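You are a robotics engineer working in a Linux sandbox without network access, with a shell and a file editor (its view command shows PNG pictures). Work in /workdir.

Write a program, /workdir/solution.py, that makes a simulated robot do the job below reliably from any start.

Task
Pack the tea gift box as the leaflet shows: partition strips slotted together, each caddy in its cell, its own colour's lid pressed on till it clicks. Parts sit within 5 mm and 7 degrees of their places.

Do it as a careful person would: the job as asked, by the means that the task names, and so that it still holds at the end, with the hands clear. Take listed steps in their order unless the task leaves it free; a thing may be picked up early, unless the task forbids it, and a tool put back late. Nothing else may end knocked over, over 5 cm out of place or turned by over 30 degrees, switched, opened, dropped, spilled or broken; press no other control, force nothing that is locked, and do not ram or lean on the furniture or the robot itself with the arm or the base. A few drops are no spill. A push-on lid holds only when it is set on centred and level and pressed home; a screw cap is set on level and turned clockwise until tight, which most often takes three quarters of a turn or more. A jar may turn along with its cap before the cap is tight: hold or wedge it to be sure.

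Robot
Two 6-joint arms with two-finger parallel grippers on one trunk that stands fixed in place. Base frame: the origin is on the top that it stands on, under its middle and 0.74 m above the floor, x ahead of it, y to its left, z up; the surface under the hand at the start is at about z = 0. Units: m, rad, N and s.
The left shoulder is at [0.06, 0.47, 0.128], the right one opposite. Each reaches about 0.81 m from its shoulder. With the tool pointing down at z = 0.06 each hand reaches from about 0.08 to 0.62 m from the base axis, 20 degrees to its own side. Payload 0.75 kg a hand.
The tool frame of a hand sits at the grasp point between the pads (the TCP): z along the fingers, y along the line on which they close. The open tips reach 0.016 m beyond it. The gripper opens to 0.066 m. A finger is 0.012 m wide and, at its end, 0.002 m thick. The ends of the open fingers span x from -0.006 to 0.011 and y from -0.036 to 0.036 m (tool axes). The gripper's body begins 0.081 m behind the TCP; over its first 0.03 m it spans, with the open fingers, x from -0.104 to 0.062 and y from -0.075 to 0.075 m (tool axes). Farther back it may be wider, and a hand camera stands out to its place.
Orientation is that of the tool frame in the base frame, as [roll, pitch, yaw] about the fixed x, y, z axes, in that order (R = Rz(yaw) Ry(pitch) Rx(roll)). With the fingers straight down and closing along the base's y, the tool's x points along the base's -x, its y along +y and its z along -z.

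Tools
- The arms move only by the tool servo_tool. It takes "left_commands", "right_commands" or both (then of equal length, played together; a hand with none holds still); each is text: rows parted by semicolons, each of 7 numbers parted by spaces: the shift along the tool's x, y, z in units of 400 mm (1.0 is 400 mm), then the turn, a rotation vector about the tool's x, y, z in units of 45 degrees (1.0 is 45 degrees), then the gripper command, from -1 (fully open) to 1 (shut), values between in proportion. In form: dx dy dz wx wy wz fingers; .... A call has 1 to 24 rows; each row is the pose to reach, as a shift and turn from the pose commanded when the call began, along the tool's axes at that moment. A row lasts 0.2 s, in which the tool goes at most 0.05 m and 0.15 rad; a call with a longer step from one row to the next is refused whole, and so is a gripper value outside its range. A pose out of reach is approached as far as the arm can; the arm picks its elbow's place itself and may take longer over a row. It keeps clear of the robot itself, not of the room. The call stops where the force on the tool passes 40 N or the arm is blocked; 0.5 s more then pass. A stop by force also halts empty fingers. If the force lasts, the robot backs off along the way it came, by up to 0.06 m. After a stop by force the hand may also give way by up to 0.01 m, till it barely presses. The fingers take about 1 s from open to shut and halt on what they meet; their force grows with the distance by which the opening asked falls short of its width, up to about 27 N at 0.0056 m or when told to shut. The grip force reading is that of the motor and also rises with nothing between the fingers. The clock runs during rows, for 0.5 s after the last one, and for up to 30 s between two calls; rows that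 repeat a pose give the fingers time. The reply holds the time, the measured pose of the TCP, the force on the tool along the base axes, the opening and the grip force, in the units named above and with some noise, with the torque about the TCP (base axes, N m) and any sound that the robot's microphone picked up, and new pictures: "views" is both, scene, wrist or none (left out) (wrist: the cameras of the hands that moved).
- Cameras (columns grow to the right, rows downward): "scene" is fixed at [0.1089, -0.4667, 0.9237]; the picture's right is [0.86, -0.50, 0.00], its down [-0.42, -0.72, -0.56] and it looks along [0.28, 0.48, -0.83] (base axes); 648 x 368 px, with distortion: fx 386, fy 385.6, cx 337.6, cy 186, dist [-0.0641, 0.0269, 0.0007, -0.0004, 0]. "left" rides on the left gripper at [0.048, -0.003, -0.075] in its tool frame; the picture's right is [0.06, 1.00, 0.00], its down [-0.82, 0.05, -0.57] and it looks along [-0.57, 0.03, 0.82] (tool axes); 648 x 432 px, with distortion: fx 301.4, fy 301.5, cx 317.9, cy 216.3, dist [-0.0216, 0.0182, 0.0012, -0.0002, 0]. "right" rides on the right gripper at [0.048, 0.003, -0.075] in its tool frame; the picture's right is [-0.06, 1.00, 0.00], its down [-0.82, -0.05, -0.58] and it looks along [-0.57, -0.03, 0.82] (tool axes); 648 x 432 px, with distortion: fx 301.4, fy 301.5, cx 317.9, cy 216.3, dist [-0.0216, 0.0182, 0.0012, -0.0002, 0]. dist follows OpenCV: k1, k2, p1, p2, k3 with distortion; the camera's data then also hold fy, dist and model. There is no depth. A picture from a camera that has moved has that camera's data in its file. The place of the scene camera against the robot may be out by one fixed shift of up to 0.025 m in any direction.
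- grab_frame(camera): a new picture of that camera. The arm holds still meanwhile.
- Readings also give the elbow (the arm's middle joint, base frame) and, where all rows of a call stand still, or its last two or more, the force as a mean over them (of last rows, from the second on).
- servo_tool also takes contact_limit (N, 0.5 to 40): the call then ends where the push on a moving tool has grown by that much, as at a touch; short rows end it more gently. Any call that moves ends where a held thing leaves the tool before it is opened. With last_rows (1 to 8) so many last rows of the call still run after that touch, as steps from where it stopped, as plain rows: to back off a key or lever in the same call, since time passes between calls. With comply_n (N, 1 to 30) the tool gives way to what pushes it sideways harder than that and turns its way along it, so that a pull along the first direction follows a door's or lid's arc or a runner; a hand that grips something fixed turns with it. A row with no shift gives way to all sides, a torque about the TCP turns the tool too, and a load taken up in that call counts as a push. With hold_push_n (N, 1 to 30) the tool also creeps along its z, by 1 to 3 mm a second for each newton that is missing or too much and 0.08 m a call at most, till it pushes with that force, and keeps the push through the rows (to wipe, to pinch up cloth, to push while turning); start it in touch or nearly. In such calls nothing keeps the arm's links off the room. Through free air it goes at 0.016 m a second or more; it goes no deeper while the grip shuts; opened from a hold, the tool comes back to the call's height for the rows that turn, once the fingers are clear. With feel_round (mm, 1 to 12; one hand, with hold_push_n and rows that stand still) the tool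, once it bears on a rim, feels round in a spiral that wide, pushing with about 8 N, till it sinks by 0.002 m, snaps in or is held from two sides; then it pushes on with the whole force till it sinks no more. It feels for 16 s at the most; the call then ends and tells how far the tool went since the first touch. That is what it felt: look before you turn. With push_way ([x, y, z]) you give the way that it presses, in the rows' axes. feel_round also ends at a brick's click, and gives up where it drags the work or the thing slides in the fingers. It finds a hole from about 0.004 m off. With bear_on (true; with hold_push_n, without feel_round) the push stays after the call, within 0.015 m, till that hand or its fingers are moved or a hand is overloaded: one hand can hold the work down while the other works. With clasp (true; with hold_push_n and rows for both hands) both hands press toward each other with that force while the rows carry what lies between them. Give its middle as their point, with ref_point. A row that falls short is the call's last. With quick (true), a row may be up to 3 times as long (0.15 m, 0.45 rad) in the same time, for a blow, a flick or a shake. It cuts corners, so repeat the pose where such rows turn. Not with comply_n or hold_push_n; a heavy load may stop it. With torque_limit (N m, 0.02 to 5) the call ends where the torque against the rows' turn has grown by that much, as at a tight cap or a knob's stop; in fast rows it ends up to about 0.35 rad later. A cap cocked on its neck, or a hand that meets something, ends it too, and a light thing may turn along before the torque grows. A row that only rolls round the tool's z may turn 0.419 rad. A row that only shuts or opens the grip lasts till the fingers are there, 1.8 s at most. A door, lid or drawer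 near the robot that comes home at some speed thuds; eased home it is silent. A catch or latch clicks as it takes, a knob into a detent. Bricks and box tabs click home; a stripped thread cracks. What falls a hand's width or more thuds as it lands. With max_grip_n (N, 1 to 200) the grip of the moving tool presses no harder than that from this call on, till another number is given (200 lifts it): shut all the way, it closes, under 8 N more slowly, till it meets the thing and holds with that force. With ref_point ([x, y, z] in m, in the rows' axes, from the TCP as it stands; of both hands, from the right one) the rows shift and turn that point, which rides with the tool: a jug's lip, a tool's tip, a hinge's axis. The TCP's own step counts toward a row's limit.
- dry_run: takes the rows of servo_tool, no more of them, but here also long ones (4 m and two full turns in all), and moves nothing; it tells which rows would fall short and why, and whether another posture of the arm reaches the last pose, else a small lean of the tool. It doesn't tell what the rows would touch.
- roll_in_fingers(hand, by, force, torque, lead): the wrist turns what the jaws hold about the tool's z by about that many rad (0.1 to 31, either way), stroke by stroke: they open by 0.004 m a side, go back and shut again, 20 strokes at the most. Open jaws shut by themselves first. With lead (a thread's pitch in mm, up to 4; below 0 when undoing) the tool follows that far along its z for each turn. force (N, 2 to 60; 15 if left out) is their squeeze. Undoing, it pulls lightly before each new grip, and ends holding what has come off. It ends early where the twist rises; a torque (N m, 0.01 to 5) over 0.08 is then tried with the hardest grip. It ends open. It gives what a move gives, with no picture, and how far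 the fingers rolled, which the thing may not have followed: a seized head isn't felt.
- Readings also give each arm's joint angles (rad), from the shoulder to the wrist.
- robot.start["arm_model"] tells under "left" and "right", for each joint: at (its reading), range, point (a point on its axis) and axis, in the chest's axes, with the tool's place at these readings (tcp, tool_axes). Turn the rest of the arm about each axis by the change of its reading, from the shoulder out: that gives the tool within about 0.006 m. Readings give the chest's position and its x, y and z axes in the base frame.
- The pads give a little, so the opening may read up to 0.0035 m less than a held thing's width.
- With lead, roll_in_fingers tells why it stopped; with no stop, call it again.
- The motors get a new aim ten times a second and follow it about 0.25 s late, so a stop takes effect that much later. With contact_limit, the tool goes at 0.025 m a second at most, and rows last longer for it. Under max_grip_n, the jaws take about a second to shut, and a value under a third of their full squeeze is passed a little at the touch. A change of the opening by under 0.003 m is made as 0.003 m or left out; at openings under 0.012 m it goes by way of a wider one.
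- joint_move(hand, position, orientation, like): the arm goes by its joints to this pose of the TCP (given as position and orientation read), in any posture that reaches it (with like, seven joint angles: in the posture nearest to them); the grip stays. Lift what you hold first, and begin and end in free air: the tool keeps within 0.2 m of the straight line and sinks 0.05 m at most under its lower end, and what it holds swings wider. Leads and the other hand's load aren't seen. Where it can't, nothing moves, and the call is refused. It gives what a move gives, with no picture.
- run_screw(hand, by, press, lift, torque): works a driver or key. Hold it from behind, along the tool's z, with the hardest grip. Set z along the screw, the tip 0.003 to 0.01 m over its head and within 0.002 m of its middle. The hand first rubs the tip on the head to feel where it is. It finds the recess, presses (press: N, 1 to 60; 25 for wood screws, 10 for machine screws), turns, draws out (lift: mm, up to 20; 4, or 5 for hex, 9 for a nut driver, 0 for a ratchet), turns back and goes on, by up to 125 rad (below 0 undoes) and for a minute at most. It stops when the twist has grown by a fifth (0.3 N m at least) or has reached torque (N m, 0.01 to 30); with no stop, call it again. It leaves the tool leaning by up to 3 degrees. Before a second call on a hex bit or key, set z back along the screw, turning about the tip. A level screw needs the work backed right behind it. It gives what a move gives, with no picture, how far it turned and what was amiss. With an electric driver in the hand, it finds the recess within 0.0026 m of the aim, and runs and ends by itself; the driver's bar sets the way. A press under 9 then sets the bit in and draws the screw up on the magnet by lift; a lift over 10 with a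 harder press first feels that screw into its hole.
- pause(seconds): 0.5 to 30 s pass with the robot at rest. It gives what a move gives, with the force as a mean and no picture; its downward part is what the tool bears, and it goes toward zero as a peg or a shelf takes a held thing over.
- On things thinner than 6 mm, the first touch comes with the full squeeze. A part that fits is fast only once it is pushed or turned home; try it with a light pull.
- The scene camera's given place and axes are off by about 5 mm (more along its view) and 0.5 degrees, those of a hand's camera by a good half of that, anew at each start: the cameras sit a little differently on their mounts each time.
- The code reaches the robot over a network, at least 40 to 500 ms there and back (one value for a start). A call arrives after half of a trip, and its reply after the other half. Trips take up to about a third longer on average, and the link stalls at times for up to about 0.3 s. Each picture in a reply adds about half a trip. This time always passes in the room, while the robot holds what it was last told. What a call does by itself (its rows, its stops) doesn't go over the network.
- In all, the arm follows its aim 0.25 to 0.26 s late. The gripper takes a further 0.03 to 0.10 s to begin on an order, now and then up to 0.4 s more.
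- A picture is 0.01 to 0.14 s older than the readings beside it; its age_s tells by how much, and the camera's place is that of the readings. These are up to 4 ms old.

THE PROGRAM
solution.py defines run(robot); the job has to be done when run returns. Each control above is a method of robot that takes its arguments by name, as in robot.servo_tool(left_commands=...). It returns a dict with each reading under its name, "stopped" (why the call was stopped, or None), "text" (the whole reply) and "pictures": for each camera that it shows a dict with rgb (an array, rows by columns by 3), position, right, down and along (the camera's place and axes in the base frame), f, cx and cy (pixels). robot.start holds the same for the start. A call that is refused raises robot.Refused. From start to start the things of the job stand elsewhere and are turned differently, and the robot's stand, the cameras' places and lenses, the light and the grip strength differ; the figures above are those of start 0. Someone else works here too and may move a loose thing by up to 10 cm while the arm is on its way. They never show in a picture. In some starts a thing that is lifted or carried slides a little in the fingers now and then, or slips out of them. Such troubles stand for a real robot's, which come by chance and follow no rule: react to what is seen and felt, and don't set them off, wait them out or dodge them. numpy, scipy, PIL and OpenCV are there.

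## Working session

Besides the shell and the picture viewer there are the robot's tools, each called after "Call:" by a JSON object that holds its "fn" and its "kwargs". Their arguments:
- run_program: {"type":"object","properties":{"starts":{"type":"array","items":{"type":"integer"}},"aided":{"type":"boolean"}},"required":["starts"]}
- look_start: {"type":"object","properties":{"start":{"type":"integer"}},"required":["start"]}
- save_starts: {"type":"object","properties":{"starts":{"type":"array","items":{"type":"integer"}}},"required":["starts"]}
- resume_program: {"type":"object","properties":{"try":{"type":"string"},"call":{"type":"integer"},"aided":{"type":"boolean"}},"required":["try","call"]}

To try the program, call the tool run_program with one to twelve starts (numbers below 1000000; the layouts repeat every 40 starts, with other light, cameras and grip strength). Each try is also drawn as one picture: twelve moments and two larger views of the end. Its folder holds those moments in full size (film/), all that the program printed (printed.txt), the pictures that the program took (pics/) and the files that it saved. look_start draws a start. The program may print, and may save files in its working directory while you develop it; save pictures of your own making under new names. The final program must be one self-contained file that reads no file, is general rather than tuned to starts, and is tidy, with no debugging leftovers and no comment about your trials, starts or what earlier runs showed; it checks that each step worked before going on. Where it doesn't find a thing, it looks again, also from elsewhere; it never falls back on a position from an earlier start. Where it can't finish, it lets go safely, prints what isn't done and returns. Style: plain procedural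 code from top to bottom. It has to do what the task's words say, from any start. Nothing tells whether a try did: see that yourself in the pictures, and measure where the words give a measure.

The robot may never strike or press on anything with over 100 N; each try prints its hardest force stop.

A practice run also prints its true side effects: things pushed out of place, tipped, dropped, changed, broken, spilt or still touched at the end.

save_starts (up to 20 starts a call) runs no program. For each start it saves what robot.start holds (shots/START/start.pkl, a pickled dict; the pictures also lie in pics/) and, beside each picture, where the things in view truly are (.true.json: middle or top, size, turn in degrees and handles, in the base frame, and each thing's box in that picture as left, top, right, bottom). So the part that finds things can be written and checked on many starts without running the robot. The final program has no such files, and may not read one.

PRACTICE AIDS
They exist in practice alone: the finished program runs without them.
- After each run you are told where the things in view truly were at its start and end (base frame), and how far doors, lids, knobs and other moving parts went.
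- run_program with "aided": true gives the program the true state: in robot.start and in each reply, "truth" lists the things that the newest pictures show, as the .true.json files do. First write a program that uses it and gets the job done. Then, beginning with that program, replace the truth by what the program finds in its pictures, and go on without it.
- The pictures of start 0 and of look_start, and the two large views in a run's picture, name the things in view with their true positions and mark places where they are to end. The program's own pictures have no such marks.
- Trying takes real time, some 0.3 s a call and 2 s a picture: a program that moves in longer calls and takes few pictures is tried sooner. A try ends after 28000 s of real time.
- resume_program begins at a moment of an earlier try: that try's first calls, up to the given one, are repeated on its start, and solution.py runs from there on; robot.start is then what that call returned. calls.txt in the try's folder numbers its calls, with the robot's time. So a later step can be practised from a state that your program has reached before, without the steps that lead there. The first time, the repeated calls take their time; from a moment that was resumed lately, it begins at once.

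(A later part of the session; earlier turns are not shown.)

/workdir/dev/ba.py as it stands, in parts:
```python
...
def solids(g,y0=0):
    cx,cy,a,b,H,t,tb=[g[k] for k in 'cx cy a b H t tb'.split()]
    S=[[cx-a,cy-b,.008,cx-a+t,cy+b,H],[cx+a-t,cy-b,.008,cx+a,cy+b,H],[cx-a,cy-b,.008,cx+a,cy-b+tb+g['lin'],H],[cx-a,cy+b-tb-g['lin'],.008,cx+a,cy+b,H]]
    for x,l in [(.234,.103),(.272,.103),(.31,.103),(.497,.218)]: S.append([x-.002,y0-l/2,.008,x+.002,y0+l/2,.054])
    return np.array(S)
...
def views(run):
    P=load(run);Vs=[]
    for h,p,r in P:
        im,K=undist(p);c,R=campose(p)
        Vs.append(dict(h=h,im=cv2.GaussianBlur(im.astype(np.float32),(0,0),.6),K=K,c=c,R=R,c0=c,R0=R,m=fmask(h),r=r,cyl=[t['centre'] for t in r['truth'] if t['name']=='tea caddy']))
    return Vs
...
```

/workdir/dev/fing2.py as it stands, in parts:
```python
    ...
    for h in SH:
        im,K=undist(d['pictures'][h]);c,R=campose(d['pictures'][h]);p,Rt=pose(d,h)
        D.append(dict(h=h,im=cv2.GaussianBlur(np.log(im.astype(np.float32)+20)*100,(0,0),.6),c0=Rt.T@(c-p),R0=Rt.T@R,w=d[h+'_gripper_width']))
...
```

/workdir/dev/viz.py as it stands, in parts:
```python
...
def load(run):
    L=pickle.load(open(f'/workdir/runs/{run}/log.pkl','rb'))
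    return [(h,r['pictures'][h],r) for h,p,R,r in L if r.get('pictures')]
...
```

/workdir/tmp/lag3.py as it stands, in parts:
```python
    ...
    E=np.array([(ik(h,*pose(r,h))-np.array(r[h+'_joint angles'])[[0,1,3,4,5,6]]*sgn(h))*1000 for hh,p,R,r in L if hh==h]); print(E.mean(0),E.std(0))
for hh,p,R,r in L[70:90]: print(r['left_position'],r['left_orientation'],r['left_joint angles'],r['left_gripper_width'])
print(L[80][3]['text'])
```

View /workdir/tmp/m1.png

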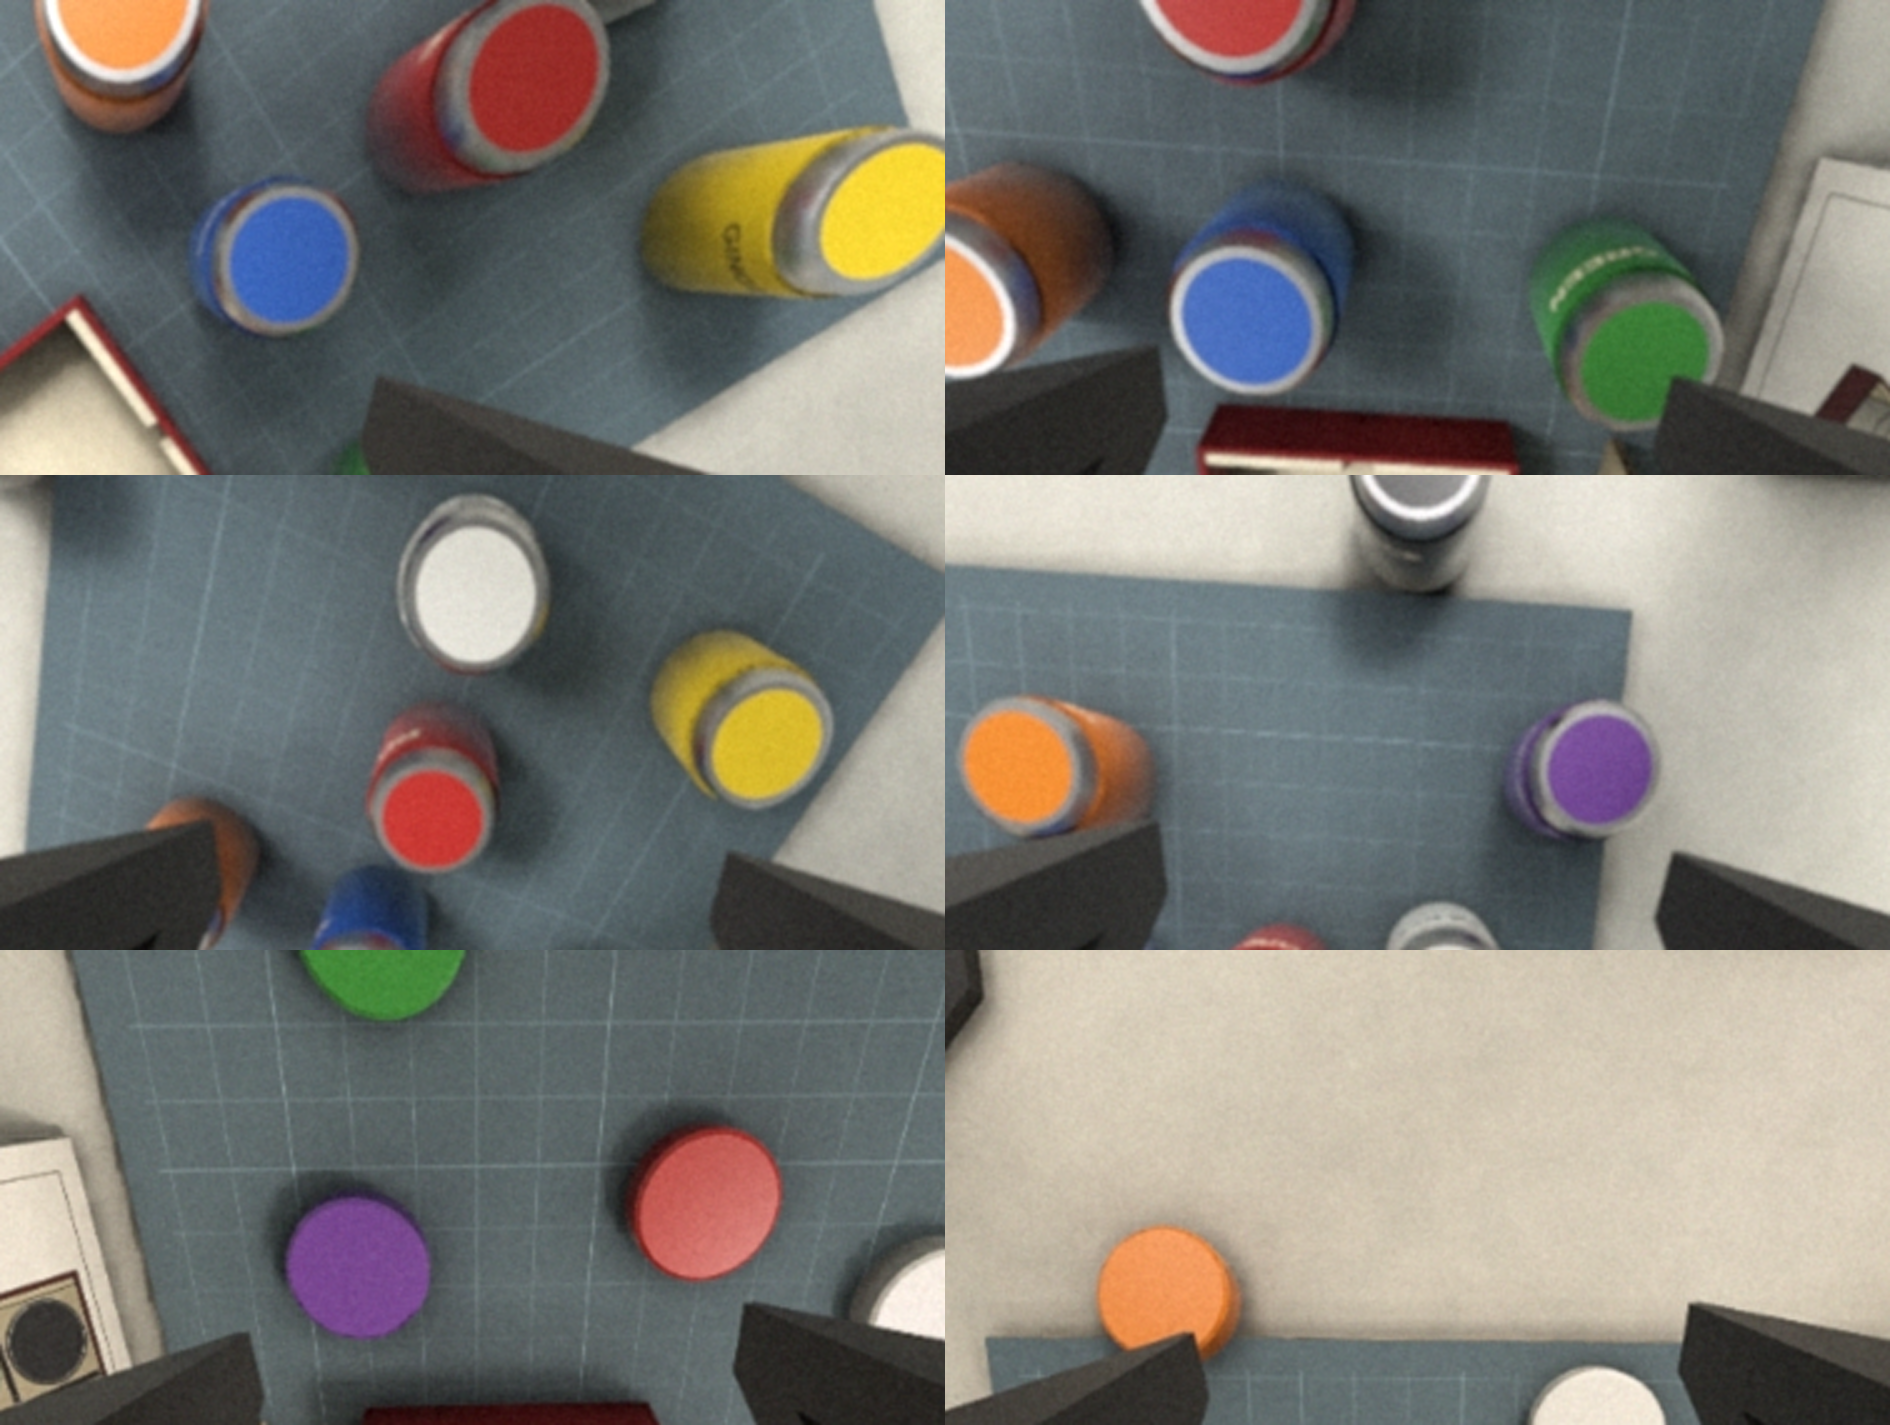

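```bash
mkdir -p /workdir/dev/s; cd /workdir/dev/s; cat > 10_head.py <<'EOF'
"""Pack the tea gift box: partition strips, then each row of caddies and their lids.

The arms' readings are off by degrees, so each arm first learns its errors from what its hand camera sees
of the box and the mat. All planning is done in the box frame: its origin lies on the table under the
middle of the box, x points to the leaflet, y to the left and z up. Poses are 4 x 4 matrices.
"""
from types import SimpleNamespace as Record

import cv2
import numpy as np
from numpy.linalg import inv, norm
from scipy.spatial.transform import Rotation

X, Y, Z = np.eye(3)
MM = 0.001
DEG = np.pi / 180

# The kit.
MAT_LOW, MAT_HIGH = np.array([-0.183, -0.38, 0.0]), np.array([0.127, 0.38, 0.008])
MAT_TOP = MAT_HIGH[2]
BOX = np.array([0.0555, 0.1134, 0.0427])         # half depth, half length, height of the rim
WALL, LINER, LINER_TOP, FLOOR = 0.0027, 0.0045, 0.0414, 0.013
PITCH = 0.0546                                   # from cell to cell
HALF = {"long strip": np.array([0.002, 0.109, 0.023]), "short strip": np.array([0.002, 0.0515, 0.023]),
        "caddy": np.array([0.023, 0.023, 0.035]), "lid": np.array([0.0235, 0.0235, 0.008])}
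NECK_RADIUS, NECK_HEIGHT, SEAL_RADIUS = 0.0215, 0.010, 0.018
HOLDERS = {"long strip": [0.097], "short strip": [-0.090, -0.128, -0.166]}
LEAFLET_FOOT, LEAFLET_SLOPE = 0.1376, 0.572
PAINT = {"red": (200, 40, 40), "orange": (240, 135, 45), "yellow": (230, 200, 30), "green": (45, 140, 50),
         "white": (235, 235, 235), "blue": (50, 100, 210), "purple": (120, 65, 160), "black": (45, 45, 48)}
ROWS = [(PITCH / 2, ["red", "orange", "yellow", "green"]), (-PITCH / 2, ["white", "blue", "purple", "black"])]

# The robot.
SHOULDER = {"left": np.array([0.06, 0.47, 0.128]), "right": np.array([0.06, -0.47, 0.128])}
UPPER_ARM, FOREARM, HAND = np.array([0.05955, 0.0, 0.3]), 0.3, 0.1997
JOINT_LOW = np.array([-3.0, -1.75, 0.30, -3.0, 0.15, -3.0])
JOINT_HIGH = np.array([3.0, 1.18, 2.95, 3.0, 2.15, 3.0])
FULL_OPENING, TIP = 0.066, 0.0173
FRICTION_LAG = np.array([2.0, 10.0, 8.0, 3.0, 4.0, 3.0]) * MM      # rad by which a joint trails its aim
# Spread of an arm's unknown errors: joint zeros, sag under gravity, shoulder's place, hand's pose.
ERROR_SPREAD = np.r_[np.full(6, 3 * DEG), np.array([3, 3, 1, 3, 1, 1, 1]) * DEG, 0.03, 0.03, 0.003,
                     np.full(3, 1 * MM), np.full(3, 0.4 * DEG)]
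POSE_SPREAD = np.r_[np.full(3, 0.5 * MM), np.full(3, 0.12 * DEG)]  # what these errors leave unexplained

# Colour contrasts across an edge, from outside to inside.
REDDER, WARMER, BRIGHTER = np.array([0.7, -0.7, 0]), np.array([0.7, 0, -0.7]), np.full(3, 0.58)
ANY = np.zeros(3)


class Trouble(Exception):
    """A step that cannot be finished."""


EOF
cat > 20_geom.py <<'EOF'
# ---------------------------------------------------------------- poses and kinematics

def unit(v):
    return v / np.maximum(norm(v, axis=-1, keepdims=True), 1e-12)


def about(axis, angle):
    """Rotation matrices about the x, y or z axis (0, 1, 2)."""
    i, j = (axis + 1) % 3, (axis + 2) % 3
    turn = np.zeros(np.shape(angle) + (3, 3))
    turn[..., axis, axis] = 1
    turn[..., i, i] = turn[..., j, j] = np.cos(angle)
    turn[..., j, i] = np.sin(angle)
    turn[..., i, j] = -np.sin(angle)
    return turn


def frame(place=np.zeros(3), turn=np.eye(3)):
    pose = np.zeros(np.broadcast_shapes(np.shape(place)[:-1], np.shape(turn)[:-2]) + (4, 4))
    pose[..., :3, :3], pose[..., :3, 3], pose[..., 3, 3] = turn, place, 1
    return pose


def apply(pose, points):
    return points @ np.swapaxes(pose[..., :3, :3], -1, -2) + pose[..., None, :3, 3]


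def shifted(pose, by):
    return frame(pose[..., :3, 3] + by, pose[..., :3, :3])


def raised(pose, by):
    return shifted(pose, by * Z)


def nudged(pose, step):
    """The pose shifted by step[:3] and turned about its own origin by the rotation vector step[3:]."""
    return frame(pose[:3, 3] + step[:3], Rotation.from_rotvec(step[3:]).as_matrix() @ pose[:3, :3])


def gap(goal, pose):
    """The step that nudges pose to goal."""
    turn = goal[..., :3, :3] @ np.swapaxes(pose[..., :3, :3], -1, -2)
    rotvec = Rotation.from_matrix(turn.reshape(-1, 3, 3)).as_rotvec().reshape(turn.shape[:-1])
    return np.concatenate([goal[..., :3, 3] - pose[..., :3, 3], rotvec], axis=-1)


def pointing(place, heading, lean=0.0, roll=0.0):
    """A tool pose with the fingers down, leaning so that they point along the heading."""
    return frame(place, about(2, heading) @ about(1, -lean) @ about(0, roll) @ np.diag([-1.0, 1, -1]))


def forward(q):
    """The tool pose, seen from the shoulder, at these joint angles."""
    upper = about(2, q[..., 0]) @ about(1, q[..., 1])
    fore = upper @ about(1, q[..., 2])
    tool = fore @ about(2, q[..., 3]) @ about(1, q[..., 4]) @ about(2, q[..., 5])
    return frame(upper @ UPPER_ARM + FOREARM * fore[..., 2] + HAND * tool[..., 2], tool)


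def inverse(pose):
    """The joint angles, elbow up, for a tool pose seen from the shoulder."""
    x, y, z = np.moveaxis(pose[..., :3, 3] - HAND * pose[..., :3, 2], -1, 0)
    upper, crank = norm(UPPER_ARM), np.arctan2(UPPER_ARM[0], UPPER_ARM[2])
    bend = np.arccos(np.clip((x * x + y * y + z * z - upper ** 2 - FOREARM ** 2) / (2 * upper * FOREARM), -1, 1))
    waist = np.arctan2(y, x)
    lift = np.arctan2(np.hypot(x, y), z) - crank - np.arctan2(FOREARM * np.sin(bend), upper + FOREARM * np.cos(bend))
    rest = about(1, -lift - bend - crank) @ about(2, -waist) @ pose[..., :3, :3]
    return np.stack([waist, lift, bend + crank, np.arctan2(rest[..., 1, 2], rest[..., 0, 2]),
                     np.arccos(np.clip(rest[..., 2, 2], -1, 1)), np.arctan2(rest[..., 2, 1], -rest[..., 2, 0])], -1)


def true_pose(errors, q):
    """Where the tool really is, in the box frame, when the motors read q."""
    q = q + 0 * errors[..., :6]
    slope, roll, bend = q[..., 1] + q[..., 2], q[..., 3], q[..., 4]
    upper, fore = np.sin(q[..., 1] + 0.2), np.sin(slope)
    hand = np.cos(slope) * np.cos(roll) * np.sin(bend) + np.sin(slope) * np.cos(bend)
    give = np.moveaxis(errors[..., 6:13], -1, 0) * 0.3
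    sag = np.stack([0 * fore, give[0] * upper + give[1] * fore + give[2] * hand, give[3] * fore + give[4] * hand,
                    -give[5] * np.sin(slope) * np.sin(roll) * np.sin(bend),
                    give[6] * (np.cos(slope) * np.sin(bend) + np.sin(slope) * np.cos(roll) * np.cos(bend)),
                    0 * fore], -1)
    askew = about(0, errors[..., 19]) @ about(1, errors[..., 20]) @ about(2, errors[..., 21])
    return shifted(forward(q + errors[..., :6] + sag), errors[..., 13:16]) @ frame(errors[..., 16:19], askew)


def joints_for(arm, pose):
    """The motor readings at which the tool really has this pose."""
    wanted = inverse(shifted(pose, -arm.errors[13:16]))
    q = wanted - arm.errors[:6]
    for _ in range(4):
        miss = wanted - inverse(shifted(true_pose(arm.errors, q), -arm.errors[13:16]))
        q = q + (miss + np.pi) % (2 * np.pi) - np.pi
    return q


def in_reach(arm, poses):
    q = joints_for(arm, poses)
    exact = norm(true_pose(arm.errors, q)[..., :3, 3] - poses[..., :3, 3], axis=-1) < MM
    return exact & np.all((q > JOINT_LOW) & (q < JOINT_HIGH), axis=-1)


EOF
cat > 30_edges.py <<'EOF'
# ---------------------------------------------------------------- fitting outlines to pictures
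# An outline is an array with a row for each edge point: place, tangent, way to the inside, colour contrast.

def project(view, points):
    """Pixels and depths of points."""
    local = (points - view.camera[:3, 3]) @ view.camera[:3, :3]
    return local[..., :2] / np.maximum(local[..., 2:], MM) * view.focal + view.centre, local[..., 2]


def sample(image, pixels):
    flat = pixels.reshape(len(pixels), -1, 2).astype(np.float32)
    values = cv2.remap(image, flat[..., 0], flat[..., 1], cv2.INTER_LINEAR)
    return values.reshape(pixels.shape[:-1] + image.shape[2:])


def lookup(image, pixels):
    """Nearest pixels of an image; those outside take the border's value."""
    return image[np.clip(pixels[..., 1] + 0.5, 0, image.shape[0] - 1).astype(int),
                 np.clip(pixels[..., 0] + 0.5, 0, image.shape[1] - 1).astype(int)]


def edge_points(points, tangent, inside, contrast):
    return np.concatenate(np.broadcast_arrays(points, tangent, inside, contrast), axis=-1)


def line(start, end, inside, contrast, spacing=0.004):
    start, end = np.asarray(start, float), np.asarray(end, float)
    count = max(int(norm(end - start) / spacing), 2)
    return edge_points(np.linspace(start, end, count + 2)[1:-1], unit(end - start), inside, contrast)


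def block_outline(low, high, eye, contrast, spacing=0.004):
    """The silhouette of a block with its sides along the axes."""
    lines = [np.zeros((0, 12))]
    for i, j, k in ((0, 1, 2), (1, 2, 0), (2, 0, 1)):
        for side_j, side_k in ((-1, -1), (-1, 1), (1, -1), (1, 1)):
            start = np.array(low, float)
            start[j], start[k] = (high if side_j > 0 else low)[j], (high if side_k > 0 else low)[k]
            end = start.copy()
            end[i] = high[i]
            faces_j, faces_k = (eye - start)[j] * side_j > 0, (eye - start)[k] * side_k > 0
            if faces_j != faces_k and high[i] - low[i] > 0.01:
                inside = -side_k * np.eye(3)[k] if faces_j else -side_j * np.eye(3)[j]
                lines.append(line(start, end, inside, contrast, spacing))
    return np.concatenate(lines)


def distance_to(solids, points):
    """Signed distance from points to the nearest of some solids (pose, half sizes, is it round)."""
    nearest = np.full(points.shape[:-1], np.inf)
    for pose, half, is_round in solids:
        local = np.abs((points - pose[:3, 3]) @ pose[:3, :3])
        if is_round:
            out = np.stack([np.hypot(local[..., 0], local[..., 1]) - half[0], local[..., 2] - half[2]], -1)
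        else:
            out = local - half
        nearest = np.minimum(nearest, norm(np.maximum(out, 0), axis=-1) + np.minimum(out.max(-1), 0))
    return nearest


def hidden(solids, eye, points):
    """Which points lie behind one of the solids."""
    behind = np.zeros(points.shape[:-1], bool)
    for pose, half, is_round in solids:
        start = (eye - pose[:3, 3]) @ pose[:3, :3]
        way = (points - eye) @ pose[:3, :3] + 1e-9
        size = half + (MM if is_round else -0.3 * MM)
        ends = np.stack([(-size - start) / way, (size - start) / way])
        enter, leave = ends.min(0).max(-1), ends.max(0).min(-1)
        if is_round:
            speed = (way[..., :2] ** 2).sum(-1)
            middle = -(way[..., :2] @ start[:2]) / speed
            span = np.sqrt(np.maximum(middle ** 2 - (start[:2] @ start[:2] - size[0] ** 2) / speed, 0))
            enter, leave = np.maximum(enter, middle - span), np.minimum(leave, middle + span)
        behind |= (enter < leave) & (enter < 1) & (leave > 0)
    return behind


def find_edges(view, outline, reach, thin=False):
    """Look across the outline, up to reach pixels each way, for its edges (or for thin bright lines).

    Gives the points in sight, their normals in the picture, and the offsets and strengths found.
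    """
    pixels, depth = project(view, outline[:, :3])
    in_sight = (depth > 0.02) & lookup(view.free, pixels)
    outline, pixels = outline[in_sight], pixels[in_sight]
    if not len(outline):
        return outline[:, :3], pixels, np.zeros(0), np.zeros(0)
    along = unit(project(view, outline[:, :3] + 1e-4 * outline[:, 3:6])[0] - pixels)
    inward = project(view, outline[:, :3] + 1e-4 * outline[:, 6:9])[0] - pixels
    normal = along[:, ::-1] * [1, -1]
    normal *= np.where((inward * normal).sum(1) < 0, -1, 1)[:, None]
    offsets = np.arange(-reach - 2.5, reach + 2.6, 0.5)
    spread = np.array([-3, -1.5, 0, 1.5, 3] if thin else [-1.5, 0, 1.5])
    spots = pixels[:, None, None] + normal[:, None, None] * offsets[:, None, None] + along[:, None, None] * spread[:, None]
    profile = sample(view.image, spots).mean(2)
    step = np.minimum(profile[:, 4:-4] - profile[:, :-8], profile[:, 4:-4] - profile[:, 8:]) if thin \
        else profile[:, 6:-2] - profile[:, 2:-6]
    contrast = outline[:, None, 9:]
    strength = np.where(contrast.any(-1), (step * contrast).sum(-1), norm(step, axis=-1))
    offsets = offsets[5:-5]
    before, peak, after = strength[:, :-2], strength[:, 1:-1], strength[:, 2:]
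    crest = np.where((peak >= before) & (peak > after), peak, 0)
    best = np.arange(len(outline)), np.argmax(np.sqrt(np.maximum(crest, 0)) * np.exp(-0.7 * (offsets / reach) ** 2), 1)
    bow = np.minimum(before[best] - 2 * peak[best] + after[best], -1e-6)
    return outline[:, :3], normal, offsets[best[1]] + np.clip(0.25 * (before - after)[best] / bow, -0.5, 0.5), crest[best]


def align(views, outline_of, pose, prior, reaches, solids=(), lines_of=None):
    """Move a pose till the outline that belongs to it lies on the edges in the views.

    outline_of and lines_of give edges and thin lines in the pose's own frame, for an eye in that frame. The
    prior is the inverse covariance of the pose. Gives the pose, what the pictures tell about it (an inverse
    covariance, and the step they alone would add), how many points were in sight and the share that fit.
    """
    first, told, pull, count, fitting = pose, np.zeros((6, 6)), np.zeros(6), 0, 0
    for reach in reaches:
        slopes, misses, count = [np.zeros((0, 6))], [np.zeros(0)], 0
        for view in views:
            eye = view.camera[:3, 3]
            for source, thin in [(outline_of, False)] + [(lines_of, True)] * (lines_of is not None and reach <= 4):
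                outline = source((eye - pose[:3, 3]) @ pose[:3, :3])
                outline[:, :9] = (outline[:, :9].reshape(-1, 3) @ pose[:3, :3].T).reshape(-1, 9)
                outline[:, :3] += pose[:3, 3]
                outline = outline[~hidden(solids, eye, outline[:, :3])]
                points, normal, miss, strength = find_edges(view, outline, reach, thin)
                local = (points - eye) @ view.camera[:3, :3]
                across = normal * view.focal / local[:, 2:]
                slope = np.c_[across, -(across * local[:, :2]).sum(1) / local[:, 2]] @ view.camera[:3, :3].T
                found = strength > (5 if thin else 7)
                slopes.append(np.c_[slope, np.cross(points - pose[:3, 3], slope)][found])
                misses.append(miss[found])
                count += found.sum() if thin else len(points)
        slope, miss = np.concatenate(slopes), np.concatenate(misses)
        step, drift, scale = np.zeros(6), gap(pose, first), reach / 4
        for _ in range(5):
            weight = 1 / (1 + ((miss - slope @ step) / scale) ** 2) / (2.5 * scale) ** 2
            told = slope.T @ (slope * weight[:, None])
            step = np.linalg.solve(told + prior, slope.T @ (weight * miss) - prior @ drift)
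        pose, pull = nudged(pose, step), prior @ (drift + step)
        fitting = np.sum(np.abs(miss - slope @ step) < 1.2)
    return Record(pose=pose, told=told, rest=np.linalg.solve(told + 1e-3 * prior, pull), count=count,
                  share=fitting / max(count, 1))


def loosely(shift, turn):
    """A prior with these spreads."""
    return np.diag(1 / np.r_[np.broadcast_to(shift, 3), np.broadcast_to(turn, 3)] ** 2)


EOF
cat > 40_calib.py <<'EOF'
# ---------------------------------------------------------------- calibration

def make_view(arm, reply):
    """The hand's picture without distortion, with the joint angles at which it was taken."""
    picture = reply["pictures"][arm.name]
    focal, centre = np.array([picture["f"], picture.get("fy", picture["f"])]), np.array([picture["cx"], picture["cy"]])
    lens = np.array([[focal[0], 0, centre[0]], [0, focal[1], centre[1]], [0, 0, 1]])
    rgb = cv2.undistort(np.asarray(picture["rgb"], np.uint8), lens, np.asarray(picture.get("dist", np.zeros(5)), float))
    axes = Rotation.from_matrix(np.transpose([picture["right"], picture["down"], picture["along"]])).as_matrix()
    return Record(image=cv2.GaussianBlur(rgb.astype(np.float32), (0, 0), 0.6), focal=focal, centre=centre,
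                  camera=frame(np.asarray(picture["position"]) - SHOULDER[arm.name], axes), read=read_pose(arm, reply),
                  opening=reply[arm.name + "_gripper_width"], free=np.pad(np.ones(np.subtract(rgb.shape[:2], 10), bool), 5))


def read_pose(arm, reply):
    """The tool pose as the motors tell it, seen from the shoulder."""
    return frame(np.asarray(reply[arm.name + "_position"]) - SHOULDER[arm.name],
                 Rotation.from_euler("xyz", reply[arm.name + "_orientation"]).as_matrix())


def finger_outline(opening):
    lines = []
    for y in (-opening / 2, opening / 2):
        lines += [line([0.0075, y, 0.0172], [-0.0004, y, 0.0173], -Z, -BRIGHTER, 0.0007),
                  line([-0.0017, y, 0.0168], [-0.0115, y, -0.0425], X, -BRIGHTER, 0.002),
                  line([0.0115, y, -0.030], [0.0154, y, -0.045], X, -BRIGHTER, 0.002)]
    return np.concatenate(lines)


def find_mount(arm, views):
    """Where the camera really sits, from the edges of the open fingers in its pictures."""
    mounts = np.array([inv(view.read) @ view.camera for view in views])
    arm.nominal_mount = nudged(mounts[0], gap(mounts, mounts[0]).mean(0))
    mean = np.median([view.image for view in views], axis=0)
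    view = Record(**{**vars(views[0]), "camera": np.eye(4), "image": 100 * np.log(mean + 20)})
    fit = align([view], lambda eye: edges_in(inv(arm.nominal_mount), finger_outline(view.opening)), np.eye(4),
                loosely(3 * MM, 0.4 * DEG), [25, 15, 10, 6, 4, 3, 3])
    arm.mount = arm.nominal_mount @ inv(fit.pose)


def edges_in(pose, outline):
    """An outline given in a pose's own frame, in the frame around it."""
    return np.c_[apply(pose, outline[:, :3]), outline[:, 3:6] @ pose[:3, :3].T, outline[:, 6:9] @ pose[:3, :3].T,
                 outline[:, 9:]]


def place_view(arm, view):
    """Give a view its pose in the box frame by the arm's errors, and mask the fingers out."""
    if not hasattr(view, "q"):
        view.q = inverse(view.camera @ inv(arm.nominal_mount))
        view.camera = arm.mount
        mask = np.zeros(view.free.shape, np.uint8)
        for side in (-1, 1):
            corners = np.array([[9, 0, 17.5], [9, 3, 17.5], [-1.6, 0, 17.4], [-15, 0, -63], [26, 20, -36],
                                [26, 100, -36], [20, 100, -66]]) * MM + view.opening / 2 * Y
            cv2.fillConvexPoly(mask, cv2.convexHull(np.int32(project(view, corners * [1, side, 1])[0])), 1)
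        view.free &= cv2.dilate(mask, np.ones((9, 9), np.uint8)) == 0
    view.camera = true_pose(arm.errors, view.q) @ arm.mount


def fixed_outline(eye):
    """The edges of the box and of the mat."""
    a, b, rim = BOX
    lines = [block_outline([-a, -b, MAT_TOP], BOX, eye, REDDER),
             block_outline(MAT_LOW + (MAT_TOP - 1e-4) * Z, MAT_HIGH, eye, -WARMER - 0.5 * BRIGHTER, 0.01)]
    for side in (-1, 1):
        x, y = side * (a - WALL), b - WALL - LINER
        if (x - eye[0]) * side > 0:
            lines.append(line([x, -y, FLOOR], [x, y, FLOOR], Z, REDDER))
        else:
            lines.append(line([x, -y, rim], [x, y, rim], side * X, REDDER))
        for end in (-1, 1):
            y = end * (b - WALL)
            lines.append(line([x, y, LINER_TOP], [side * 0.006, y, LINER_TOP], end * Y, REDDER))
    return np.concatenate(lines)


def grid_lines(eye):
    """The lines printed on the mat, near the eye."""
    x, y = (MAT_LOW + MAT_HIGH)[:2] / 2
    lines = np.concatenate(
        [line([x + k, y - 0.36, MAT_TOP], [x + k, y + 0.36, MAT_TOP], X, BRIGHTER, 0.0099) for k in np.arange(-7, 8) * 0.02]
        + [line([x - 0.14, y + k, MAT_TOP], [x + 0.14, y + k, MAT_TOP], Y, BRIGHTER, 0.0097) for k in np.arange(-18, 19) * 0.02])
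    return lines[norm(lines[:, :3] - eye, axis=1) < 0.36]


def box_walls():
    a, b, rim = BOX
    half, end = (rim - MAT_TOP) / 2, (WALL + LINER) / 2
    return [wall for side in (-1, 1) for wall in (
        (frame([side * (a - WALL / 2), 0, rim - half]), np.array([WALL / 2, b, half]), False),
        (frame([0, side * (b - end), LINER_TOP - half]), np.array([a, end, half]), False))]


def find_box(arm, view):
    """Find the box's red rim anywhere in a view, and shift the arm's shoulder to match. Gives the score."""
    place_view(arm, view)
    cell = 2 * MM
    x, y = np.meshgrid(np.arange(-130, 131) * cell, np.arange(-150, 151) * cell, indexing="ij")
    pixels, _ = project(view, np.stack([x, y, 0 * x + BOX[2]], -1))
    rgb = sample(view.image, pixels)
    red = np.clip(3 * (rgb[..., 0] - rgb[..., 1]) / (rgb[..., 0] + 20) - 0.5, 0, 1) * lookup(view.free, pixels)
    rim = cv2.GaussianBlur(cv2.dilate(red, np.ones((3, 3))), (0, 0), 1)
    best = (-1, None, None)
    for yaw in np.arange(-20, 21, 2) * DEG:
        local = np.abs(np.stack([x, y, 0 * x], -1)[55:-55, 75:-75] @ about(2, yaw))[..., :2] - BOX[:2]
        border, middle = np.abs(local.max(-1) + WALL / 2) < cell * 0.7, local.max(-1) < -0.025
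        score = cv2.filter2D(rim, -1, border / border.sum() - middle / middle.sum(), borderType=cv2.BORDER_CONSTANT)
        at = np.unravel_index(np.argmax(score), score.shape)
        best = max(best, (score[at], yaw, np.array([x[at], y[at], 0])), key=lambda found: found[0])
    score, yaw, middle = best
    arm.errors[0] -= yaw
    arm.errors[13:16] = about(2, -yaw) @ (arm.errors[13:16] - middle)
    arm.first_errors = arm.errors.copy()
    return score


def pose_slopes(errors, q):
    """How the tool's pose changes with each of the errors: an array (..., 6, errors)."""
    poses = true_pose(errors + np.r_[np.zeros((1, len(errors))), 1e-5 * np.eye(len(errors))], q[..., None, :])
    return np.swapaxes(gap(poses[..., 1:, :, :], poses[..., :1, :, :]), -1, -2) / 1e-5


def register(arm, view, solids):
    """Fix a view's pose by the box and the mat, and learn about the arm's errors from it."""
    place_view(arm, view)
    tool = true_pose(arm.errors, view.q)
    slopes = pose_slopes(arm.errors, view.q)
    spread = slopes @ arm.spread @ slopes.T + np.diag(POSE_SPREAD ** 2)
    doubt = 1200 * np.sqrt(np.trace(spread[:3, :3]) / 0.2 ** 2 + np.trace(spread[3:, 3:])) / 2
    reaches = [reach for reach in (24, 16, 12, 9, 6) if reach < doubt * 1.3] + [4, 3, 2]

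    def seen_from_tool(source):
        return lambda eye: edges_in(inv(tool), source(view.camera[:3, 3]))

    fit = align([view], seen_from_tool(fixed_outline), tool, inv(spread), reaches, solids, seen_from_tool(grid_lines))
    if fit.count < 30 or fit.share < 0.45:
        return False
    step = gap(fit.pose, tool)
    view.camera = nudged(tool, -step) if False else tool @ inv(fit.pose) @ tool @ arm.mount
    weight = fit.told - fit.told @ np.linalg.solve(np.diag(POSE_SPREAD ** -2) + fit.told, fit.told)
    arm.sightings.append((view.q, nudged(view.camera @ inv(arm.mount), -fit.rest), weight))
    learn_errors(arm)
    return True


def learn_errors(arm):
    """Fit the arm's errors to all poses at which its camera has been seen to be."""
    q, seen, weight = map(np.array, zip(*arm.sightings))
    prior = np.diag(ERROR_SPREAD ** -2)
    for _ in range(2):
        miss, slopes = gap(seen, true_pose(arm.errors, q)), pose_slopes(arm.errors, q)
        step = np.zeros(len(prior))
        for round_ in range(3):
            left = miss - slopes @ step
            trust = 1 / (1 + np.einsum("ni,nij,nj->n", left, weight, left) / 15 * (round_ > 0))
            pulled = np.swapaxes(slopes, 1, 2) @ weight * trust[:, None, None]
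            arm.spread = inv(prior + (pulled @ slopes).sum(0))
            step = arm.spread @ (np.einsum("nij,nj->i", pulled, miss) + prior @ (arm.first_errors - arm.errors))
        arm.errors = arm.errors + step


EOF
cd ..; cat > build.py <<'EOF'
import glob,sys
def src(): return ''.join(open(f).read() for f in sorted(glob.glob('/workdir/dev/s/*.py')))
if __name__=='__main__':
    s=src(); open('/workdir/dev/core.py','w').write(s)
    if len(sys.argv)>1:
        for f in sys.argv[1:]:
            if f!='final': s+='\n\n'+open(f'/workdir/dev/{f}.py').read()
        open('/workdir/solution.py','w').write(s.rstrip()+'\n')
EOF
cat > t_cal.py <<'EOF'
from core import *
import pickle,time
np.set_printoptions(linewidth=200,suppress=True,precision=2)
L=pickle.load(open('/workdir/runs/005_start10/log.pkl','rb'))
for h in SHOULDER:
    arm=Record(name=h,errors=np.r_[np.zeros(13),SHOULDER[h]-[.375,0,0],np.zeros(6)],spread=np.diag(ERROR_SPREAD**2),sightings=[])
    Vs=[make_view(arm,r) for hh,p,R,r in L if hh==h and r.get('pictures')]
    t=time.time();find_mount(arm,Vs); d=gap(arm.mount,arm.nominal_mount); print('mount',d[:3]*1000,d[3:]/DEG,time.time()-t)
    Vs=[Vs[1]]+Vs[:1]+Vs[2:]
    t=time.time();print(find_box(arm,Vs[0]),arm.errors[[0,13,14]],time.time()-t)
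    sol=box_walls()+[(frame([x,0,.031]),HALF[k],False) for k in HOLDERS for x in HOLDERS[k]]
    for V in Vs:
        place_view(arm,V);c=V.camera@inv(arm.mount);t=time.time()
        ok=register(arm,V,sol);d=gap(V.camera@inv(arm.mount),c);print(ok,d[:3]*1000,d[3:]/DEG,round(time.time()-t,2))
    print(arm.errors[:13]/DEG,arm.errors[13:19]*1000,arm.errors[19:]/DEG)
    for V in Vs:
        d=gap(V.camera@inv(arm.mount),true_pose(arm.errors,V.q));print('   ',d[:3]*1000,d[3:]/DEG)
EOF
python build.py; python t_cal.py
```

```text
mount [-2.6   0.63  0.24] [ 0.22 -0.22 -0.1 ] 0.3024458885192871
0.6888356 [ 0.   -0.34  0.46] 0.12777471542358398
True [-3.99  2.36  1.05] [-0.95 -0.86 -0.11] 0.05
True [-0.27  0.26  0.21] [-0.09 -0.01 -0.07] 0.04
True [ 1.16 -0.42  0.34] [0.16 0.26 0.04] 0.03
True [0.01 0.33 0.68] [-0.02  0.2  -0.  ] 0.03
True [-0.21  0.27  0.61] [-0.02  0.06 -0.01] 0.03
True [-0.14  0.31 -0.13] [ 0.02 -0.01  0.02] 0.03
True [-0.67  0.1  -0.32] [ 0.04 -0.12  0.04] 0.03
True [-0.21 -0.18  0.31] [-0.1   0.07  0.02] 0.03
True [ 0.72 -0.15 -0.23] [0.03 0.11 0.06] 0.04
True [ 0.17  0.36 -0.16] [-0.05  0.03  0.06] 0.03
True [ 0.62 -0.1  -1.14] [0.09 0.1  0.03] 0.04
True [1.16 0.14 1.28] [0.03 0.05 0.07] 0.03
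True [-0.35 -0.11 -0.39] [ 0.07 -0.02  0.03] 0.03
True [-0.38  0.57  0.26] [ 0.06 -0.    0.03] 0.02
True [-0.34  0.25  0.84] [-0.02  0.02 -0.04] 0.03
True [-0.1  -0.04 -0.02] [ 0.04  0.01 -0.  ] 0.03
True [0.08 0.01 0.13] [ 0.05 -0.03  0.04] 0.03
True [ 0.13 -0.14  0.37] [-0.01 -0.03  0.1 ] 0.02
True [-0.15  0.07  0.33] [0.04 0.03 0.  ] 0.03
True [-0.01 -0.04 -0.15] [-0.04 -0.02 -0.03] 0.03
[ 0.11  0.42 -0.71 -0.12 -0.68  0.17 -0.92  0.58 -0.21 -0.73  0.26  0.08 -0.39] [-345.51  470.42  127.97    0.17   -0.23   -0.46] [-0.21  0.03  0.  ]
    [-0.9   0.35 -0.66] [-0.11 -0.31 -0.04]
    [-1.14  0.41 -0.48] [-0.17 -0.3  -0.04]
    [ 0.33 -0.04 -0.24] [ 0.   -0.04 -0.05]
    [ 0.45 -0.04  0.36] [-0.05  0.08 -0.05]
    [0.33 0.1  0.6 ] [-0.07  0.07 -0.06]
    [0.09 0.15 0.13] [-0.04  0.02 -0.03]
    [-0.54  0.15 -0.07] [ 0.05 -0.14 -0.01]
    [-0.46  0.15  0.2 ] [ 0.02 -0.04  0.04]
    [ 0.12 -0.16 -0.12] [-0.02 -0.01  0.02]
    [-0.    0.25 -0.09] [-0.05 -0.01  0.06]
    [-0.18 -0.09 -0.84] [-0.02 -0.01  0.  ]
    [ 0.57 -0.12 -0.27] [0.04 0.09 0.04]
    [-0.11 -0.27 -0.33] [ 0.   -0.04  0.01]
    [-0.18  0.35 -0.02] [0.03 0.   0.02]
    [-0.2   0.14  0.28] [-0.01  0.03 -0.05]
    [-0.12 -0.04 -0.06] [ 0.01  0.   -0.02]
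    [ 0.04  0.05 -0.07] [ 0.04 -0.02  0.03]
    [ 0.16 -0.07  0.17] [-0.01 -0.03  0.09]
    [-0.1   0.05  0.29] [0.04 0.03 0.  ]
    [-0.   -0.04 -0.13] [-0.04 -0.02 -0.03]
mount [-0.42 -3.03 -3.15] [ 0.08 -0.09  0.05] 0.2715945243835449
0.7297153 [ 0.07 -0.31 -0.5 ] 0.12535357475280762
True [-0.87  6.54  0.48] [-1.87  0.29 -0.95] 0.05
True [-3.26 -1.45  0.26] [0.29 0.14 0.02] 0.04
True [ 0.7   0.82 -0.16] [-0.09  0.08 -0.09] 0.03
True [ 0.55  0.45 -0.27] [-0.1   0.08 -0.04] 0.03
True [ 0.02 -0.23 -0.08] [-0.03  0.02 -0.02] 0.03
True [ 0.12 -0.36 -0.45] [-0.18 -0.03  0.11] 0.04
True [0.09 0.3  0.21] [-0.07  0.16  0.05] 0.03
True [-0.27  0.05  0.16] [-0.05  0.07  0.02] 0.03
True [ 0.16 -0.39  0.18] [-0.03  0.14  0.  ] 0.04
True [ 0.09 -0.13  0.06] [-0.01  0.02 -0.01] 0.03
True [ 0.4  0.4 -0.6] [-0.    0.16  0.  ] 0.04
True [0.89 0.52 0.9 ] [ 0.   -0.01 -0.02] 0.03
True [-0.11  0.13 -0.19] [-0.01  0.03  0.  ] 0.04
True [-0.47 -0.44  0.27] [ 0.02  0.02 -0.07] 0.02
True [-0.26  0.24  0.74] [ 0.13 -0.13  0.01] 0.03
True [0.16 0.05 0.16] [-0.03 -0.03 -0.12] 0.03
True [-0.04  0.03 -0.13] [-0.02 -0.06 -0.1 ] 0.03
True [-0.26  0.11  0.08] [-0.01 -0.03 -0.12] 0.02
True [-0.13 -0.03  0.29] [ 0.   -0.05  0.01] 0.03
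True [-0.21 -0.18  0.48] [ 0.08 -0.07  0.04] 0.04
[ 0.24  0.13 -0.07 -0.74  2.09 -2.78 -0.83  0.75 -0.26 -0.71  0.2   0.    0.28] [-333.8  -469.01  128.58    0.34   -0.1     0.02] [-0.11 -0.07 -0.05]
    [-0.31 -0.19 -0.03] [ 0.08 -0.14  0.05]
    [-0.37 -0.12  0.18] [ 0.05 -0.04  0.07]
    [ 0.05 -0.01 -0.05] [ 0.    0.01 -0.02]
    [ 0.36  0.2  -0.23] [-0.07  0.09 -0.03]
    [ 0.26 -0.04 -0.07] [-0.05  0.08 -0.04]
    [-0.12 -0.3  -0.46] [-0.   -0.15  0.09]
    [-0.03  0.08  0.04] [-0.02 -0.07  0.  ]
    [-0.24  0.14  0.13] [-0.04 -0.06 -0.03]
    [-0.14 -0.38  0.12] [-0.01 -0.02  0.03]
    [-0.09 -0.25  0.06] [ 0.   -0.06  0.  ]
    [-0.06  0.09 -0.58] [0.02 0.06 0.02]
    [ 0.69  0.57 -0.23] [-0.04  0.06  0.01]
    [-0.01  0.14 -0.19] [-0.02  0.03  0.04]
    [-0.2  -0.35  0.05] [-0.02  0.06 -0.03]
    [0.06 0.24 0.32] [ 0.08 -0.04  0.04]
    [0.22 0.11 0.13] [-0.03  0.   -0.08]
    [ 0.06  0.05 -0.14] [-0.03 -0.03 -0.08]
    [-0.14  0.05  0.01] [-0.01 -0.01 -0.11]
    [-0.04  0.01  0.26] [-0.01 -0.03  0.01]
    [-0.17 -0.14  0.42] [ 0.07 -0.06  0.03]
```

```bash
cd /workdir/dev/s; python - <<'EOF'
s=open('40_calib.py').read()
a=s.index("    def seen_from_tool(source):"); b=s.index("    weight = fit.told -")
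s=s[:a]+'''    def in_sight(source, eye):
        eye = apply(tool, eye[None])[0]
        outline = source(eye)
        return edges_in(inv(tool), outline[~hidden(solids, eye, outline[:, :3])])

    # The scene is moved about the tool till it fits the picture; the tool is then off by the opposite move.
    fit = align([view], lambda eye: in_sight(fixed_outline, eye), tool, inv(spread), reaches,
                lines_of=lambda eye: in_sight(grid_lines, eye))
    if fit.count < 30 or fit.share < 0.45:
        return False
    view.camera = tool @ inv(fit.pose) @ view.camera
'''+s[b:]
open('40_calib.py','w').write(s)
EOF
cat > 50_move.py <<'EOF'
# ---------------------------------------------------------------- moving

def make_arm(robot, name):
    errors = np.r_[np.zeros(13), SHOULDER[name] - 0.375 * X, np.zeros(6)]
    arm = Record(robot=robot, name=name, side=1 if name == "left" else -1, errors=errors, first_errors=errors.copy(),
                 spread=np.diag(ERROR_SPREAD ** 2), sightings=[], reply=robot.start, fingers=-1.0, held=None,
                 droop=np.array([0, -6, 0, 0, -1, 0]) * MM, way=np.zeros(6), command=None, adrift=True)
    arm.aim = inverse(read_pose(arm, arm.reply))
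    return arm


def tool_pose(arm):
    return true_pose(arm.errors, inverse(read_pose(arm, arm.reply)))


def opening(arm):
    return arm.reply[arm.name + "_gripper_width"]


def reset_command(arm):
    """Rows count from the commanded pose, which a stop leaves unknown: command it outright, in free air."""
    if arm.adrift:
        pose = forward(arm.aim + arm.droop)
        arm.reply = arm.robot.joint_move(hand=arm.name, position=(pose[:3, 3] + SHOULDER[arm.name]).tolist(),
                                         orientation=Rotation.from_matrix(pose[:3, :3]).as_euler("xyz").tolist())
        arm.command, arm.adrift = pose, False


def play(arm, aims, lags, look=False, **options):
    """Send the joints through these angles, leading each by its lag. Gives False where the arm was stopped."""
    poses = forward(aims + lags + arm.droop)
    for first in range(0, len(poses), 24):
        part = poses[first:first + 24]
        steps = (gap(part, arm.command).reshape(-1, 2, 3) @ arm.command[:3, :3]) / [[0.4], [45 * DEG]]
        rows = ";".join(" ".join(f"{value:.6f}" for value in [*step.ravel(), arm.fingers]) for step in steps)
        views = "wrist" if look and first + 24 >= len(poses) else "none"
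        arm.reply = arm.robot.servo_tool(**{arm.name + "_commands": rows}, views=views, **options)
        if arm.reply["stopped"] or any("out of reach" in key for key in arm.reply):
            now, path = read_pose(arm, arm.reply), np.r_[arm.command[None], part]
            path = np.concatenate([[nudged(a, gap(b, a) * t) for t in np.arange(10) / 10] for a, b in zip(path, path[1:])])
            arm.command = path[np.argmin(norm(gap(path, now) * [1, 1, 1, 0.1, 0.1, 0.1], axis=1))]
            arm.aim, arm.way, arm.adrift = inverse(now), np.zeros(6), True
            return False
        arm.command = part[-1]
    arm.aim = aims[-1]
    return True


def between(arm, start, goal, step):
    """Tool poses from start to goal on a straight line, turning the way that the wrist allows."""
    ends = []
    for pose in (start, goal):
        heading, pitch, roll = Rotation.from_matrix(pose[:3, :3] @ np.diag([-1.0, 1, -1])).as_euler("ZYX")
        outward = bearing(arm, pose[:3, 3])
        ends.append(np.r_[pose[:3, 3], outward + wrapped(heading - outward), -pitch, roll])
    change = ends[1] - ends[0]
    count = int(max(norm(change[:3]) / step, norm(change[3:]) / min(0.11, 4 * step))) + 1
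    path = ends[0] + np.arange(1, count + 1)[:, None] / count * change
    return pointing(path[:, :3], *path[:, 3:].T)


def bearing(arm, place):
    """The direction from the arm's shoulder to a place."""
    x, y, _ = place - arm.errors[13:16]
    return np.arctan2(y, x)


def wrapped(angle):
    return (angle + np.pi) % (2 * np.pi) - np.pi


def move(arm, *goals, step=0.03, **options):
    """Move the tool through these poses; each joint's aim leads by its friction in the way it is going."""
    poses = [true_pose(arm.errors, arm.aim)]
    for goal in goals:
        poses.extend(between(arm, poses[-1], goal, step))
    aims = joints_for(arm, np.array(poses[1:] + poses[-1:]))
    lags, mark = [], arm.aim
    for aim in aims:
        going = np.abs(aim - mark) > 1.5 * MM
        arm.way, mark = np.where(going, np.sign(aim - mark), arm.way), np.where(going, aim, mark)
        lags.append(arm.way * FRICTION_LAG)
    return play(arm, aims, np.array(lags), **options)


def settle(arm, goal, tolerance=0.6 * MM, tries=4):
    """Bring the tool exactly to a pose near by: a fading shake frees the joints from their friction."""
    shake = np.array([1.6, -1.4, -1.3, 1.1, 1.0, -0.8, -0.7, 0.5, 0.4, -0.2, 0, 0])[:, None] * FRICTION_LAG * 1.3
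    aim = joints_for(arm, goal)
    for _ in range(tries):
        play(arm, np.tile(aim, (len(shake), 1)), shake)
        arm.way = np.zeros(6)
        miss = gap(goal, tool_pose(arm))
        arm.droop = arm.droop + 0.7 * np.clip(aim - inverse(read_pose(arm, arm.reply)), -0.02, 0.02)
        if norm(miss[:3] * [1, 1, 0.4]) < tolerance and norm(miss[3:]) < 0.4 * DEG:
            break


def set_fingers(arm, width, **options):
    """Open or shut the fingers to a width, with the arm at rest. A width of zero grips."""
    arm.fingers = float(np.clip(1 - 2 * width / FULL_OPENING, -1, 1))
    play(arm, np.tile(arm.aim, (3, 1)), np.tile(arm.way * FRICTION_LAG, (3, 1)), **options)


EOF
cd ..; cat > x_move.py <<'EOF'
def run(robot):
    import pickle
    np.set_printoptions(linewidth=200,suppress=True,precision=1)
    rng=np.random.default_rng(1); D=[]
    arms=[make_arm(robot,h) for h in SHOULDER]
    for a in arms:
        reset_command(a); move(a,pointing([-.12,a.side*.3,.25],-a.side*.7))
    for a in arms:
        for k in range(10):
            while True:
                p=np.array([rng.uniform(-.05,.05),a.side*rng.uniform(-.05,.1),0.125])
                T=pointing(p,bearing(a,p)+rng.uniform(-.4,.4),rng.choice([0,10,20])*DEG)
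                if in_reach(a,raised(T,.04)): break
            row=[]
            def rec(G): row.append(np.r_[gap(tool_pose(a),G)*1000,(joints_for(a,G)-inverse(read_pose(a,a.reply)))*1000,a.droop*1000])
            move(a,pointing([-.1,a.side*.2,.16],-a.side*.7))
            move(a,raised(T,.04)); rec(raised(T,.04))
            move(a,T,step=.008); rec(T)
            for j in range(4):
                settle(a,T,tries=1); rec(T)
            move(a,raised(T,-.012),step=.004); rec(raised(T,-.012))
            move(a,raised(T,-.025),step=.004); rec(raised(T,-.025))
            D.append(row)
        move(a,pointing([-.12,a.side*.3,.25],-a.side*.7))
    D=np.array(D); pickle.dump(D,open('D.pkl','wb'))
    for j in range(8): print(D[:,j,:6].mean(0),D[:,j,:6].std(0),D[:,j,6:12].mean(0),D[:,j,6:12].std(0))
    print(D[:,-1,12:])
EOF
python build.py x_move; python t_cal.py | head -5
```

```text
mount [-2.6   0.63  0.24] [ 0.22 -0.22 -0.1 ] 0.29901576042175293
0.6888356 [ 0.   -0.34  0.46] 0.1285693645477295
True [-3.47  2.2   1.58] [-0.94 -0.59 -0.1 ] 0.06
True [0.28 0.1  0.11] [ 0.04  0.06 -0.07] 0.04
True [ 0.79 -0.58 -0.03] [0.06 0.04 0.01] 0.03
```

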